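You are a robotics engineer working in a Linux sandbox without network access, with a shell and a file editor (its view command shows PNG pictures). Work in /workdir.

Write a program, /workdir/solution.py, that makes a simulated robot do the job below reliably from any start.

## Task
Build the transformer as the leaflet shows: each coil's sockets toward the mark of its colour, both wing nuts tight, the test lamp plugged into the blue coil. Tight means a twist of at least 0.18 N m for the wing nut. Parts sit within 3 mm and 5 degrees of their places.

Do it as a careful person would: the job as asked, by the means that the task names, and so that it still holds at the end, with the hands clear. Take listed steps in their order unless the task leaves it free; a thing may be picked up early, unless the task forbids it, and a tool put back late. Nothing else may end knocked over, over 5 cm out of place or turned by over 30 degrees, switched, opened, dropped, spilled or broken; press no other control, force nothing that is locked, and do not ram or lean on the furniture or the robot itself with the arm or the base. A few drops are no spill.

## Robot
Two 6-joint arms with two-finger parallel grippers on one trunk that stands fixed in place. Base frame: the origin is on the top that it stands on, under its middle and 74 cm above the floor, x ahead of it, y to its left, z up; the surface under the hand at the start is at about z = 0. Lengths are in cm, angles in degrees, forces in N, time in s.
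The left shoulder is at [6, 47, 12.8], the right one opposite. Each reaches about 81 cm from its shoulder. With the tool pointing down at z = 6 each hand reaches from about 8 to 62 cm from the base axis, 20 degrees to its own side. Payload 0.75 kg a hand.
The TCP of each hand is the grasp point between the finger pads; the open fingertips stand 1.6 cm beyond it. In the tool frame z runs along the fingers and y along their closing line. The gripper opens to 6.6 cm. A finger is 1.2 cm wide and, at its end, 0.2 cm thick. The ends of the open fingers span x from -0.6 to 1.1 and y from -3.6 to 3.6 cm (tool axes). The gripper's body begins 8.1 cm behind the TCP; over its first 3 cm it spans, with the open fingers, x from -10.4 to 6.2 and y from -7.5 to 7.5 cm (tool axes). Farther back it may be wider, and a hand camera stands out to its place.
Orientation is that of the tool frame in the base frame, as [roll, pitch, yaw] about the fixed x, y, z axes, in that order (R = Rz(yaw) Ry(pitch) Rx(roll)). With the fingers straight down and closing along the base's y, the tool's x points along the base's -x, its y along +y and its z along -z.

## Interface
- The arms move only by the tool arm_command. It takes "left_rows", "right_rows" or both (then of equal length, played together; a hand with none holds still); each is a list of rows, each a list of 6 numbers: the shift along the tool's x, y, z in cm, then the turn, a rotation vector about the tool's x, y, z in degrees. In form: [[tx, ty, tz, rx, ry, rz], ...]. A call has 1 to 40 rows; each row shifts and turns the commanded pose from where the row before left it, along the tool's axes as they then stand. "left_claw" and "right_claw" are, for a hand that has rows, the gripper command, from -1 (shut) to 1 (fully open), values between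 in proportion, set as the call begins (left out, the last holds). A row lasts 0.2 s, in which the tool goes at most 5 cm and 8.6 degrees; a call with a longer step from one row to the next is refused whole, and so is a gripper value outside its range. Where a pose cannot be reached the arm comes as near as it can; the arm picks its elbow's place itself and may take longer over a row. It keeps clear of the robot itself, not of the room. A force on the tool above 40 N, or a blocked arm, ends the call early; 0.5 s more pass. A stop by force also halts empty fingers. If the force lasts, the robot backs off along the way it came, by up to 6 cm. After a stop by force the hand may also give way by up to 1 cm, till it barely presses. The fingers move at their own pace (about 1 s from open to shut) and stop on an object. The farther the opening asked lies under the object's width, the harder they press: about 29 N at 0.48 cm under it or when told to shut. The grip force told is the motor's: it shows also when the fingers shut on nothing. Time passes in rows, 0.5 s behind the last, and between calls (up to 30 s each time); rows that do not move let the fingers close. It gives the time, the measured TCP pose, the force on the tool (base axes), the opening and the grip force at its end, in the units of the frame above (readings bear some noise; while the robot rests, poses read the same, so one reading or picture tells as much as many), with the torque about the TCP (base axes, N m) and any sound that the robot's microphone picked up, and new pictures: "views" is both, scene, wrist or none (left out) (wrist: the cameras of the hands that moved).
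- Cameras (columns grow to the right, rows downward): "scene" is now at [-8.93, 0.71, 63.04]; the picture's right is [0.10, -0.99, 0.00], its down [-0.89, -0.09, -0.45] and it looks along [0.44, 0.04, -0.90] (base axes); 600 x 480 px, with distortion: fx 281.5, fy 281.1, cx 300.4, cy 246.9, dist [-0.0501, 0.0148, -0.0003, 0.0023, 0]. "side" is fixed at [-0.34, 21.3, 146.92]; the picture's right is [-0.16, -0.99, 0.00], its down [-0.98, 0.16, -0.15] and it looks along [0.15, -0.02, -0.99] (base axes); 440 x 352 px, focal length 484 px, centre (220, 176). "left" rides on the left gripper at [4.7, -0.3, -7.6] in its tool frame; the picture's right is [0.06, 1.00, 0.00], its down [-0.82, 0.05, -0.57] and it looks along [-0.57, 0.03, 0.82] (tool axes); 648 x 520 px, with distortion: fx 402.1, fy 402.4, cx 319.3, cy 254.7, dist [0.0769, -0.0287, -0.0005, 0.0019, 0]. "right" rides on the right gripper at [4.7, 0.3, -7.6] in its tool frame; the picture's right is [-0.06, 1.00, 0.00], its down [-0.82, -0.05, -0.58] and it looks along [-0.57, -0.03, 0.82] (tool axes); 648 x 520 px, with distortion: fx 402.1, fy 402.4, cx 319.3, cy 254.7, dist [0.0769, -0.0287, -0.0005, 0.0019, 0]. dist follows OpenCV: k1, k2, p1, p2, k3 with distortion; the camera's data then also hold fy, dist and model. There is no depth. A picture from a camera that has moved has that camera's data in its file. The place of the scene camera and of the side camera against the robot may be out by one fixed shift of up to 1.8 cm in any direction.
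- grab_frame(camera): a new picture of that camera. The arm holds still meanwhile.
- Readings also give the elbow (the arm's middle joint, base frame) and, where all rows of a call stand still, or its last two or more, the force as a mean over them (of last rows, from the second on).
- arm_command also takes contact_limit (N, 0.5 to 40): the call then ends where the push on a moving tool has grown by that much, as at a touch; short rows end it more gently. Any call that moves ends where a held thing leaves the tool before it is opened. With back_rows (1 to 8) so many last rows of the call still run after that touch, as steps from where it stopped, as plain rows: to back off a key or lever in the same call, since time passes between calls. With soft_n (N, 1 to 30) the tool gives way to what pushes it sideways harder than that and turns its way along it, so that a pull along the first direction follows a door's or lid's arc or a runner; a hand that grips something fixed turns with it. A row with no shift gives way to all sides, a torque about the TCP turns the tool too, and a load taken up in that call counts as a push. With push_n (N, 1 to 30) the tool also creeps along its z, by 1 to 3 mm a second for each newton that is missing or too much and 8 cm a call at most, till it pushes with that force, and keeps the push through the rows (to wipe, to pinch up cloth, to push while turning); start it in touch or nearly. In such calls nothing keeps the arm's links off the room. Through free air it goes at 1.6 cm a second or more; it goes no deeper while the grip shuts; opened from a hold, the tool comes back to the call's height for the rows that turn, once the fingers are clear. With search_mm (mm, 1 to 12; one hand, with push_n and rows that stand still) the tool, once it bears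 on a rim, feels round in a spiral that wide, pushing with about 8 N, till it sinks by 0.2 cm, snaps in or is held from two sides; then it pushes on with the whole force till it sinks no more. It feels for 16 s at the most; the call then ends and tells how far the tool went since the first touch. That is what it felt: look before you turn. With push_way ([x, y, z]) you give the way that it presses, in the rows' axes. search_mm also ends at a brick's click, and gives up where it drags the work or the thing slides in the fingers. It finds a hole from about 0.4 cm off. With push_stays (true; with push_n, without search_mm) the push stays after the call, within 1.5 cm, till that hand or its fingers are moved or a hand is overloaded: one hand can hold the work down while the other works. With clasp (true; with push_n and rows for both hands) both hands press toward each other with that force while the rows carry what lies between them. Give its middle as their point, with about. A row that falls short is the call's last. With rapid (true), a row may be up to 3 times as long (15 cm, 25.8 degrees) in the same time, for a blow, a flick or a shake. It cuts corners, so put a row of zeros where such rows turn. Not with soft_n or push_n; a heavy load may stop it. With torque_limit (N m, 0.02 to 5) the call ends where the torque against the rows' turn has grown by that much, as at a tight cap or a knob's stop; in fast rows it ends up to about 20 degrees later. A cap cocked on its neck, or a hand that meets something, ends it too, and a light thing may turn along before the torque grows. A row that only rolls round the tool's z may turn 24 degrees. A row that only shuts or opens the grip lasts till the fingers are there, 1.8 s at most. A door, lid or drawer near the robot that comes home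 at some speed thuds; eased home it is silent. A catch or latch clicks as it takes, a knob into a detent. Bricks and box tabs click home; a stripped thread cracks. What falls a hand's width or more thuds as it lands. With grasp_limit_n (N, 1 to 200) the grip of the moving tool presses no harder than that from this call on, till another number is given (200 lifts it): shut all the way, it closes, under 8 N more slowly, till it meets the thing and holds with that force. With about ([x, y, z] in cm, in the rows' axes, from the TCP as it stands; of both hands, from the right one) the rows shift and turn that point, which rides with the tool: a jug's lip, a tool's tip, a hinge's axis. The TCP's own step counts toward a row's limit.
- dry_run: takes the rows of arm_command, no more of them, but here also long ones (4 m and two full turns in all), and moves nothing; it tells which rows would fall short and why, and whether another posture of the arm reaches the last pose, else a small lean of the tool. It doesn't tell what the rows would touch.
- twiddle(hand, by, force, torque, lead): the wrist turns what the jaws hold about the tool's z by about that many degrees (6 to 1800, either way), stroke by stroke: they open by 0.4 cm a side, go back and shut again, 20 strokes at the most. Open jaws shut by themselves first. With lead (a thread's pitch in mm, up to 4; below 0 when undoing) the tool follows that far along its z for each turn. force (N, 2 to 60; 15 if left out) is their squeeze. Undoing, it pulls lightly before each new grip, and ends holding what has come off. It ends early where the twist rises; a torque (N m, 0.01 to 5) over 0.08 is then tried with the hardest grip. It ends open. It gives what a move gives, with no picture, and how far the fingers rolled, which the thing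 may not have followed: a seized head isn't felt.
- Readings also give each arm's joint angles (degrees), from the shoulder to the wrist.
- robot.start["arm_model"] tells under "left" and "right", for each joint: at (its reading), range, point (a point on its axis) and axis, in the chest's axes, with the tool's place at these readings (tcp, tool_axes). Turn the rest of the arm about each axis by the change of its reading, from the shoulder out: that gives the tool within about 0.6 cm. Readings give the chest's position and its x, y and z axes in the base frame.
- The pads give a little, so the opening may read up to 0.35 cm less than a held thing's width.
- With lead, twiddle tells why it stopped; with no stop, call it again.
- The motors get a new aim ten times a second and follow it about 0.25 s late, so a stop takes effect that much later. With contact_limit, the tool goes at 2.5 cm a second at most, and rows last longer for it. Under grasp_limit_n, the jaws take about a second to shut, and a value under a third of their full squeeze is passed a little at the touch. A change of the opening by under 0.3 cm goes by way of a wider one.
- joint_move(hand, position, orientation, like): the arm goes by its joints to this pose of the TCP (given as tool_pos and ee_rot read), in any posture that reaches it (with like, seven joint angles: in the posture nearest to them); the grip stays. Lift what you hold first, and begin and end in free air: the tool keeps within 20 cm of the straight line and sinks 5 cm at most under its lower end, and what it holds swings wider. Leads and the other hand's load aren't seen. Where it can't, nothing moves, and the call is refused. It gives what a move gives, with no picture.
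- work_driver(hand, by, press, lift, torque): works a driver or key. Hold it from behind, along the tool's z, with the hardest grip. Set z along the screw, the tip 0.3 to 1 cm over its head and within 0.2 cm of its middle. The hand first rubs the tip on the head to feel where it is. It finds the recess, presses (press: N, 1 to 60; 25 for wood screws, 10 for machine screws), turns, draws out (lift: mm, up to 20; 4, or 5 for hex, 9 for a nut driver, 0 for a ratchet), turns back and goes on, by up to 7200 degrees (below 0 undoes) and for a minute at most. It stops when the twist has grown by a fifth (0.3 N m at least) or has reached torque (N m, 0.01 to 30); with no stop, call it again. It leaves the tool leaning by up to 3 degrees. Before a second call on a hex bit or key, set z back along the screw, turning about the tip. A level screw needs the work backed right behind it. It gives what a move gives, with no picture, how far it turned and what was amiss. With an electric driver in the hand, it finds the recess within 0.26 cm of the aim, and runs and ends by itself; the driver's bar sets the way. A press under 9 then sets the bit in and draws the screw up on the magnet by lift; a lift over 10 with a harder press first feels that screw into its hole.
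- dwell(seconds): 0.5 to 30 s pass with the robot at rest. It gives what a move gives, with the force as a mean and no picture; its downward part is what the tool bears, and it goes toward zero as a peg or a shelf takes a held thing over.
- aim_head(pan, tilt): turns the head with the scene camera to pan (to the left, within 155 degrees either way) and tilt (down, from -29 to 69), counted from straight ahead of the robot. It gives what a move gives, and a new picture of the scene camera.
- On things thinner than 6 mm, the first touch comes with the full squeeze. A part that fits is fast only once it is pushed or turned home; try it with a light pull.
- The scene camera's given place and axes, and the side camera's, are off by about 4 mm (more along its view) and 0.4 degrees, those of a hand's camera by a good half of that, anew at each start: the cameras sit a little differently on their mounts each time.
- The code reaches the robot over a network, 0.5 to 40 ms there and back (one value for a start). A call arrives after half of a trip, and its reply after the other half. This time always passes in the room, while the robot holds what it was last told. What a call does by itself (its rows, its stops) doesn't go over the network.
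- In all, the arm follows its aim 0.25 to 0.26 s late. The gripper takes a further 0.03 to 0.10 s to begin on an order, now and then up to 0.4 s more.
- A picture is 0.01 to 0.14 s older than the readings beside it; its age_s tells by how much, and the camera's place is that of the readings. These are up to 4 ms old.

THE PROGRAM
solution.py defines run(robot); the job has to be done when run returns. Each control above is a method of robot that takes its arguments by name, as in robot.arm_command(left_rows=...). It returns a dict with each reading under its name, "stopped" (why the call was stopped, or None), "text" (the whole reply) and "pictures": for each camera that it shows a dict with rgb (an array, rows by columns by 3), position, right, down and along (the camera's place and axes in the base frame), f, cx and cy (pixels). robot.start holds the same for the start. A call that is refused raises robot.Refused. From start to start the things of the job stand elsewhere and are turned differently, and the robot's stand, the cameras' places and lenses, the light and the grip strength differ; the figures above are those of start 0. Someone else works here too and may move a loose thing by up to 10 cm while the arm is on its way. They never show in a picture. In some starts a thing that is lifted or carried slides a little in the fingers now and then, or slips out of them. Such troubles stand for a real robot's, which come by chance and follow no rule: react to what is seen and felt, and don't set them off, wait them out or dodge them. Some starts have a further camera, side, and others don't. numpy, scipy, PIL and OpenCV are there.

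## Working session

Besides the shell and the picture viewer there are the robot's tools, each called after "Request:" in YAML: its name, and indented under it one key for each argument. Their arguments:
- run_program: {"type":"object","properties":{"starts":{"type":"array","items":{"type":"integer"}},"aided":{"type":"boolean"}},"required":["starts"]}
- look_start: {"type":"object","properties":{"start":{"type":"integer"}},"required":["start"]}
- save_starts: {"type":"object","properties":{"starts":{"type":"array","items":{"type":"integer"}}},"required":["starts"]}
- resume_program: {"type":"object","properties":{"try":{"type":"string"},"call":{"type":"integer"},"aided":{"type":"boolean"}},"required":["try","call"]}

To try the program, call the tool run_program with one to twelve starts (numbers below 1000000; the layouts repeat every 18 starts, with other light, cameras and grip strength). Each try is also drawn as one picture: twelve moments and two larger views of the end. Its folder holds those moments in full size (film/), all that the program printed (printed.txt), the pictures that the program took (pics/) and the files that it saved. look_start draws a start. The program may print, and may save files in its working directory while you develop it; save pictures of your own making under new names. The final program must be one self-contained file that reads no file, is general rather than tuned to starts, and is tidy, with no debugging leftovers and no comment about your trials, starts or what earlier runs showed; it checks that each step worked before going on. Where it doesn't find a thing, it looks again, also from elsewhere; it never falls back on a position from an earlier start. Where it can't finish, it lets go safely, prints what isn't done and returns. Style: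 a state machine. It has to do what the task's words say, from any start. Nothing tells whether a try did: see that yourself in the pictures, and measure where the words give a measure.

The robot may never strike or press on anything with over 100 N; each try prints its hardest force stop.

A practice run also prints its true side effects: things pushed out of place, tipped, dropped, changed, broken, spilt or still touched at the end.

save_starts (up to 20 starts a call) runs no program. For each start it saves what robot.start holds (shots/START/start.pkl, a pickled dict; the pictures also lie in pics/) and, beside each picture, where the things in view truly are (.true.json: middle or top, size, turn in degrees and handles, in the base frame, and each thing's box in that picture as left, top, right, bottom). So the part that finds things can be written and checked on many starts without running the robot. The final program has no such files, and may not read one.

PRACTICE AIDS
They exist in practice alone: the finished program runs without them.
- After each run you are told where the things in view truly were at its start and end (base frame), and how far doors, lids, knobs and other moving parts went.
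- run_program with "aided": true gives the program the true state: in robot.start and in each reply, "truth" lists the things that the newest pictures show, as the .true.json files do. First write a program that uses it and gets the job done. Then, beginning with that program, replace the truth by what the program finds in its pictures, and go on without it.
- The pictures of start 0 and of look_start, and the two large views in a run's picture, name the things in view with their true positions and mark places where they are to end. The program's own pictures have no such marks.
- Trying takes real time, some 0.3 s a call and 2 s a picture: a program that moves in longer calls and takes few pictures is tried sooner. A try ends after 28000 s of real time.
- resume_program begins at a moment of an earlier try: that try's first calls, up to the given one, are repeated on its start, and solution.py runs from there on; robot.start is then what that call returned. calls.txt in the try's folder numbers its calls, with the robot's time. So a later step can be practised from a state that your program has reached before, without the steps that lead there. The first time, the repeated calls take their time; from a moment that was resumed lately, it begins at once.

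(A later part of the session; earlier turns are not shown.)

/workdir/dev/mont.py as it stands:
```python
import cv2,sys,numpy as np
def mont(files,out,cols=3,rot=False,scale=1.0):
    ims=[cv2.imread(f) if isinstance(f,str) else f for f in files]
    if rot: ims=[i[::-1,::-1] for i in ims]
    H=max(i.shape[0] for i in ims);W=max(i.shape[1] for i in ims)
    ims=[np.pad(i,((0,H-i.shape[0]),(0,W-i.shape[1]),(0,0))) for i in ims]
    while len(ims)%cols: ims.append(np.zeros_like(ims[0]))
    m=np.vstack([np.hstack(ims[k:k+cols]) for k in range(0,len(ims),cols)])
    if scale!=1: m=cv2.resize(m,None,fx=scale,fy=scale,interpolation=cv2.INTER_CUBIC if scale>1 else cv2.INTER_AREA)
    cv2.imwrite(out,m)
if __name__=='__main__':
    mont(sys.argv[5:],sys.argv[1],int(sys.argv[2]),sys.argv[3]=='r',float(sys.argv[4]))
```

Request:
run_program:
  starts: [4]
  aided: true

```text
start 4: the program ran to its end; ended at 105 s after 149 calls; force stops 0; side effects: none; picture: runs/003_start4/film.png
truly, at the start (base frame, cm): iron core middle [35.6, 19.5, 4.6], turned -90.0 degrees; red coil middle [24.5, 22.8, 3.1], turned -82.0 degrees; blue coil middle [24.8, 14.1, 3.1], turned -96.0 degrees; iron yoke middle [38.4, -27.5, 2.0], turned -4.0 degrees; clamp bar middle [29.8, -22.5, 2.2], turned -90.0 degrees; wing nut middle [20.9, -16.0, 2.0], turned -160.0 degrees; wing nut middle [23.3, -21.2, 2.0], turned -160.0 degrees; test lamp middle [22.1, -27.5, 3.8], turned -90.0 degrees; core stand middle [25.3, -2.0, 7.2], turned -90.0 degrees; grey work board middle [30.6, -2.0, 1.3], turned -90.0 degrees; red banana plug middle [22.0, 36.0, 0.6], turned 94.0 degrees; red patch lead middle [37.0, 38.0, 0.2]; red banana plug middle [22.0, 40.0, 0.6], turned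 117.0 degrees; knurled nut middle [21.9, -44.5, 1.7], turned 180.0 degrees; yellow banana plug middle [22.0, 42.4, 0.6], turned -95.0 degrees; yellow patch lead middle [37.0, 44.4, 0.2]
truly, at the end (base frame, cm): iron core middle [35.6, 19.5, 4.6], turned -90.0 degrees; red coil middle [24.5, 22.8, 3.1], turned -82.0 degrees; blue coil middle [24.8, 14.1, 3.1], turned -96.0 degrees; iron yoke middle [38.4, -27.5, 2.0], turned -4.0 degrees; clamp bar middle [29.8, -22.5, 2.2], turned -90.0 degrees; wing nut middle [20.9, -16.0, 2.0], turned -160.0 degrees; wing nut middle [23.3, -21.2, 2.0], turned -160.0 degrees; test lamp middle [22.1, -27.5, 3.8], turned -90.0 degrees; core stand middle [25.3, -2.0, 7.2], turned -90.0 degrees; grey work board middle [30.6, -2.0, 1.3], turned -90.0 degrees; red banana plug middle [22.0, 36.0, 0.6], turned 94.0 degrees; red patch lead middle [37.0, 38.0, 0.2]; red banana plug middle [22.0, 40.0, 0.6], turned 117.0 degrees; yellow banana plug middle [22.0, 42.4, 0.6], turned -95.0 degrees; yellow patch lead middle [37.0, 44.4, 0.2]; yellow banana plug middle [22.0, 46.4, 0.6], turned 91.0 degrees
1, -0.15, 0.0] w 6.6 0.0 None [55.0, 12.6, 0.0, 109.5, 16.9, 70.4, 47.5]
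right t 77.8 want [ 18. -22.  10.] err [ 0.11  0.16 -0.09] [-0.1  0.4  0. ] F [2.3, 4.7, 0.2] [-0.11, 0.14, 0.0] w 6.6 0.1 None [64.1, -8.9, 0.0, 125.7, 0.4, 63.6, 63.8]
right t 79.3 want [ 18.  -27.5   6. ] err [0.18 0.12 0.05] [ 0.1 -0.1 -0.1] F [-0.1, 5.7, 0.0] [-0.12, -0.04, -0.13] w 6.6 0.1 None [83.7, -16.2, 0.0, 147.9, -39.2, 52.0, 109.5]
right t 80.8 want [ 20.  -27.5  10. ] err [-0.02 -0.11 -0.06] [ 0.4 -0.5  0.2] F [-2.6, -3.3, -0.3] [0.12, -0.13, 0.04] w 6.6 0.0 None [54.3, -17.2, 0.0, 133.6, -0.2, 63.1, 54.1]
right t 82.0 want [ 22.  -27.5   9. ] err [-0.09 -0.09  0.04] [ 0.4 -0.7  0.1] F [-4.1, -2.1, -1.0] [0.05, -0.18, 0.03] w 6.6 0.1 None [40.6, -4.0, 0.0, 124.6, 13.2, 74.6, 35.2]
right t 85.1 want [ 22. -30.   9.] err [0.07 0.11 0.03] [-0.1  0.  -0.1] F [3.2, 3.3, 0.6] [-0.05, 0.13, 0.01] w 6.6 0.1 None [41.6, -22.2, 0.0, 140.2, 7.5, 54.3, -42.2]
right t 86.5 want [ 30. -24.   9.] err [-0.2  -0.1   0.02] [ 0.7 -0.  -0.3] F [-4.0, -3.8, -1.7] [0.12, -0.09, -0.03] w 6.6 0.1 None [43.6, 0.5, 0.0, 116.8, 0.5, 62.2, -46.4]
right t 87.8 want [ 38. -28.   7.] err [-0.4   0.04  0.08] [0.2 0.3 0.1] F [-4.6, -3.0, 0.2] [-0.03, 0.13, -0.04] w 6.6 0.1 None [30.9, 9.1, 0.0, 109.6, 0.4, 61.5, -59.5]
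right t 89.8 want [ 28. -18.  19.] err [-0.05 -0.11 -0.76] [-0.7  0.6  0.4] F [-0.1, 0.7, -2.9] [0.18, -0.05, 0.03] w 6.6 0.1 None [52.8, 1.9, 0.0, 96.5, 0.0, 82.6, -37.7]
right t 90.9 want [ 27. -10.  17.] err [-0.17 -0.09  0.05] [ 0.  -0.1  0.4] F [-2.7, -6.0, -2.1] [0.2, -0.07, 0.01] w 6.6 0.0 None [60.6, 13.1, 0.0, 83.9, -0.1, 83.0, -29.8]
right t 94.0 want [ 26. -10.  17.] err [ 0.15  0.08 -0.4 ] [-0.4 -0.   0.3] F [2.0, 4.1, 0.2] [0.01, -0.05, -0.05] w 6.6 0.0 None [61.6, 13.1, 0.0, 84.7, -0.1, 82.6, 61.2]
right t 95.2 want [26. -2. 18.] err [-0.08 -0.22 -0.08] [ 0.  -0.2  0.4] F [-3.2, -7.4, -2.5] [0.1, -0.11, 0.05] w 6.6 0.0 None [66.1, 27.2, 0.0, 60.6, -0.2, 92.1, 65.7]
left t 98.7 want [30. 14. 20.] err [ 0.   -0.09  0.55] [-0.4 -0.7  0. ] F [-0.4, -0.3, 2.0] [0.05, -0.15, 0.07] w 6.6 0.1 None [36.6, -8.5, 0.0, 118.1, 54.1, 49.3, -83.0]
right t 101.9 want [30. -2. 22.] err [-0.12  0.05  0.18] [-0.1 -0.3  0. ] F [-5.9, -9.5, -5.3] [0.19, -0.09, 0.01] w 6.6 0.1 None [62.2, 35.1, 0.0, 39.0, -0.3, 105.8, -27.9]
right t 105.0 want [30. -2. 22.] err [-0.09  0.09  0.15] [ 0.  -0.2  0.4] F [-3.7, -6.7, -3.1] [0.08, -0.01, 0.03] w 6.6 0.0 None [62.1, 35.3, 0.0, 38.8, -0.1, 105.9, 61.7]
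```

```bash
cd /workdir; ls runs; cut -c1-110 runs/003*/printed.txt | sed -n 17,50p
```

```text
002_start2
003_start4
left t 26.2 want [16. 14.  5.] err [ 0.08 -0.26  0.51] [-0.9 -0.   0.2] F [0.2, -0.8, 3.3] [0.07, 0.02, 0.08] 
left t 27.4 want [16. 22.  5.] err [ 0.18 -0.27  0.07] [ 0.2 -0.6  0.4] F [0.0, -5.3, -0.9] [0.13, -0.03, 0.11
left t 28.9 want [22.  22.8 11. ] err [-0.12  0.09  0.09] [-0.1 -0.4 -0. ] F [-2.9, 4.6, -1.7] [-0.05, -0.11, 
left t 29.9 want [22. 18. 14.] err [-0.04  0.31 -0.01] [-0.2 -0.2  0.1] F [-2.3, 4.0, -2.2] [-0.08, -0.05, -0.
left t 30.6 want [22.2 18.  14. ] err [-0.19  0.19  0.05] [-0.1 -0.1  0.1] F [-1.8, 4.9, -1.7] [-0.14, -0.08, 
left t 31.4 want [22.4 18.  14. ] err [-0.22  0.15  0.01] [ 0.  -0.1 -0. ] F [-2.5, 4.0, -0.7] [-0.06, -0.09, 
left t 32.2 want [22.6 18.  14. ] err [-0.25  0.15  0.05] [-0.1 -0.1  0.1] F [-3.4, 3.7, -2.0] [-0.07, -0.06, 
left t 32.9 want [22.8 18.  14. ] err [-0.18  0.15  0.07] [-0.1 -0.1  0.1] F [-3.3, 5.3, -1.9] [-0.05, -0.05, 
left t 33.7 want [23. 18. 14.] err [-0.19  0.18  0.02] [ 0.  -0.1  0.1] F [-3.6, 4.0, -1.6] [-0.02, -0.08, 0.0
left t 34.4 want [22.8 18.  14. ] err [0.01 0.17 0.03] [-0.1 -0.1  0.1] F [-0.5, 2.3, -2.6] [-0.07, -0.09, -0.
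left t 35.2 want [22.6 18.  14. ] err [0.08 0.08 0.01] [-0.1 -0.1  0.2] F [-0.6, 1.4, -1.4] [-0.08, -0.1, -0.0
left t 36.0 want [22.4 18.  14. ] err [0.17 0.02 0.03] [-0.1 -0.1  0.2] F [1.1, -1.5, -1.5] [-0.07, -0.08, 0.0
left t 36.7 want [22.2 18.  14. ] err [ 0.23 -0.07  0.05] [-0.1 -0.1  0.1] F [1.9, -3.6, -1.0] [-0.04, -0.09, 
left t 37.5 want [22. 18. 14.] err [ 0.22 -0.16  0.01] [ 0.  -0.1  0.1] F [4.2, -4.4, 1.1] [-0.03, -0.02, -0.0
left t 38.2 want [22.  18.2 14. ] err [ 0.14 -0.24 -0.06] [0.1 0.  0.1] F [3.3, -5.7, 0.1] [0.03, 0.0, 0.0] w 
left t 39.0 want [22.  18.4 14. ] err [ 0.07 -0.27 -0.09] [ 0.2  0.1 -0. ] F [3.1, -6.3, 0.2] [0.02, 0.0, 0.05
left t 39.7 want [22.  18.6 14. ] err [ 0.04 -0.28 -0.06] [ 0.2  0.1 -0. ] F [2.6, -6.4, 0.3] [0.07, 0.02, 0.0
left t 40.5 want [22.  18.8 14. ] err [ 0.01 -0.24 -0.04] [ 0.2  0.1 -0. ] F [2.0, -5.8, 0.0] [0.09, 0.05, 0.0
left t 41.2 want [22. 19. 14.] err [ 0.08 -0.2  -0.11] [0.2 0.1 0.1] F [2.2, -6.2, 1.3] [0.14, 0.12, 0.01] w 6
left t 42.0 want [22.  18.8 14. ] err [ 0.08  0.01 -0.1 ] [0.2 0.1 0.1] F [1.2, -2.9, -0.6] [0.04, -0.05, 0.0]
left t 42.8 want [22.  18.6 14. ] err [ 0.07  0.2  -0.09] [0.2 0.1 0.2] F [-0.2, 1.1, -1.1] [-0.01, -0.05, 0.0
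left t 43.5 want [22.  18.4 14. ] err [-0.02  0.24 -0.03] [0.1 0.  0.1] F [-2.1, 3.8, -1.8] [-0.07, -0.06, 0.0
left t 44.2 want [22.  18.2 14. ] err [-0.02  0.29  0.02] [ 0.  -0.1  0.1] F [-3.3, 5.7, -2.4] [-0.03, -0.02, 
left t 45.0 want [22. 18. 14.] err [0.03 0.36 0.  ] [-0.  -0.   0.1] F [-2.2, 5.1, -1.8] [0.02, -0.02, 0.01] w
left t 45.8 want [22.  18.  14.2] err [ 0.01  0.23 -0.02] [-0.  -0.   0.1] F [-2.5, 5.1, -2.9] [-0.17, -0.11, 
left t 46.5 want [22.  18.  14.4] err [-0.02  0.25 -0.13] [0.1 0.  0.1] F [-1.9, 3.8, -2.8] [-0.14, -0.08, -0.
left t 47.3 want [22.  18.  14.6] err [ 0.    0.2  -0.18] [0.1 0.  0.1] F [-1.8, 3.2, -3.2] [-0.2, -0.09, -0.0
left t 48.0 want [22.  18.  14.8] err [ 0.01  0.15 -0.2 ] [0.2 0.1 0.1] F [-1.7, 2.8, -2.1] [-0.11, -0.11, -0.
left t 48.8 want [22. 18. 15.] err [ 0.03  0.13 -0.2 ] [0.2 0.1 0.1] F [-1.0, 2.2, -2.9] [-0.18, -0.1, -0.04] 
left t 49.5 want [22.  18.  14.8] err [0.04 0.11 0.01] [0.2 0.1 0.1] F [0.2, -0.5, -0.3] [0.14, 0.11, 0.02] w 
left t 50.3 want [22.  18.  14.6] err [0.08 0.   0.21] [-0.2 -0.1  0.1] F [0.6, -0.8, 1.4] [0.11, 0.07, -0.02]
left t 51.0 want [22.  18.  14.4] err [ 0.14 -0.1   0.37] [-0.4 -0.3  0.1] F [1.1, -1.8, 3.3] [0.16, 0.09, -0.
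left t 51.8 want [22.  18.  14.2] err [ 0.13 -0.11  0.43] [-0.6 -0.3  0.1] F [0.7, -1.5, 2.4] [0.16, 0.09, 0.0
left t 52.5 want [22. 18. 14.] err [ 0.15 -0.11  0.51] [-0.6 -0.4  0.1] F [1.3, -1.0, 3.4] [0.16, 0.07, 0.02] 
```

```bash
cd /workdir; cat > dev/lg.py <<'E'
import pickle,cv2,numpy as np,sys
sys.path.insert(0,'/workdir/dev')
from mont import mont
def load(run):
    import glob
    return pickle.load(open(glob.glob(f'/workdir/runs/{run}*/log.pkl')[0],'rb'))
def pic(e): return e[3]['pictures'][e[1]]
def bgr(e): return np.ascontiguousarray(pic(e)['rgb'][:,:,::-1])
def up(e,lab=''):
    im=np.ascontiguousarray(bgr(e)[::-1,::-1]); cv2.putText(im,lab,(5,20),0,.7,(0,255,255),2); return im
E
python3 -c "
import sys; sys.path.insert(0,'dev')
from lg import *
L=load('003')
print([(i,e[0]) for i,e in enumerate(L) if e[0]!='step'])
mont([up(L[i],str(i)) for i in [0,1,2,3,4,5,6,7,8]],'/tmp/v/a.png',3)
mont([up(L[i],str(i)) for i in [9,10,11,12,13,14,47,49,50]],'/tmp/v/b.png',3)
mont([up(L[i],str(i)) for i in [51,52,53,54,55,56,57,58,59,62,63,64]],'/tmp/v/c.png',3,scale=0.9)
"
```

```text
[(0, 'stand'), (1, 'stand'), (2, 'stand'), (3, 'stand'), (4, 'stand'), (5, 'stand'), (6, 'stand'), (7, 'coil'), (8, 'coil'), (9, 'core'), (10, 'core'), (11, 'coil'), (12, 'coil'), (13, 'coil'), (14, 'coil'), (15, 's'), (46, 'claw'), (47, 'claw'), (48, 'claw'), (49, 'claw'), (50, 'claw'), (51, 'nuts'), (52, 'nuts'), (53, 'nuts'), (54, 'lamp'), (55, 'lamp'), (56, 'lamp'), (57, 'bar'), (58, 'yoke'), (59, 'stand'), (60, 'stand'), (61, 'stand'), (62, 'hand'), (63, 'hand'), (64, 'hand')]
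```

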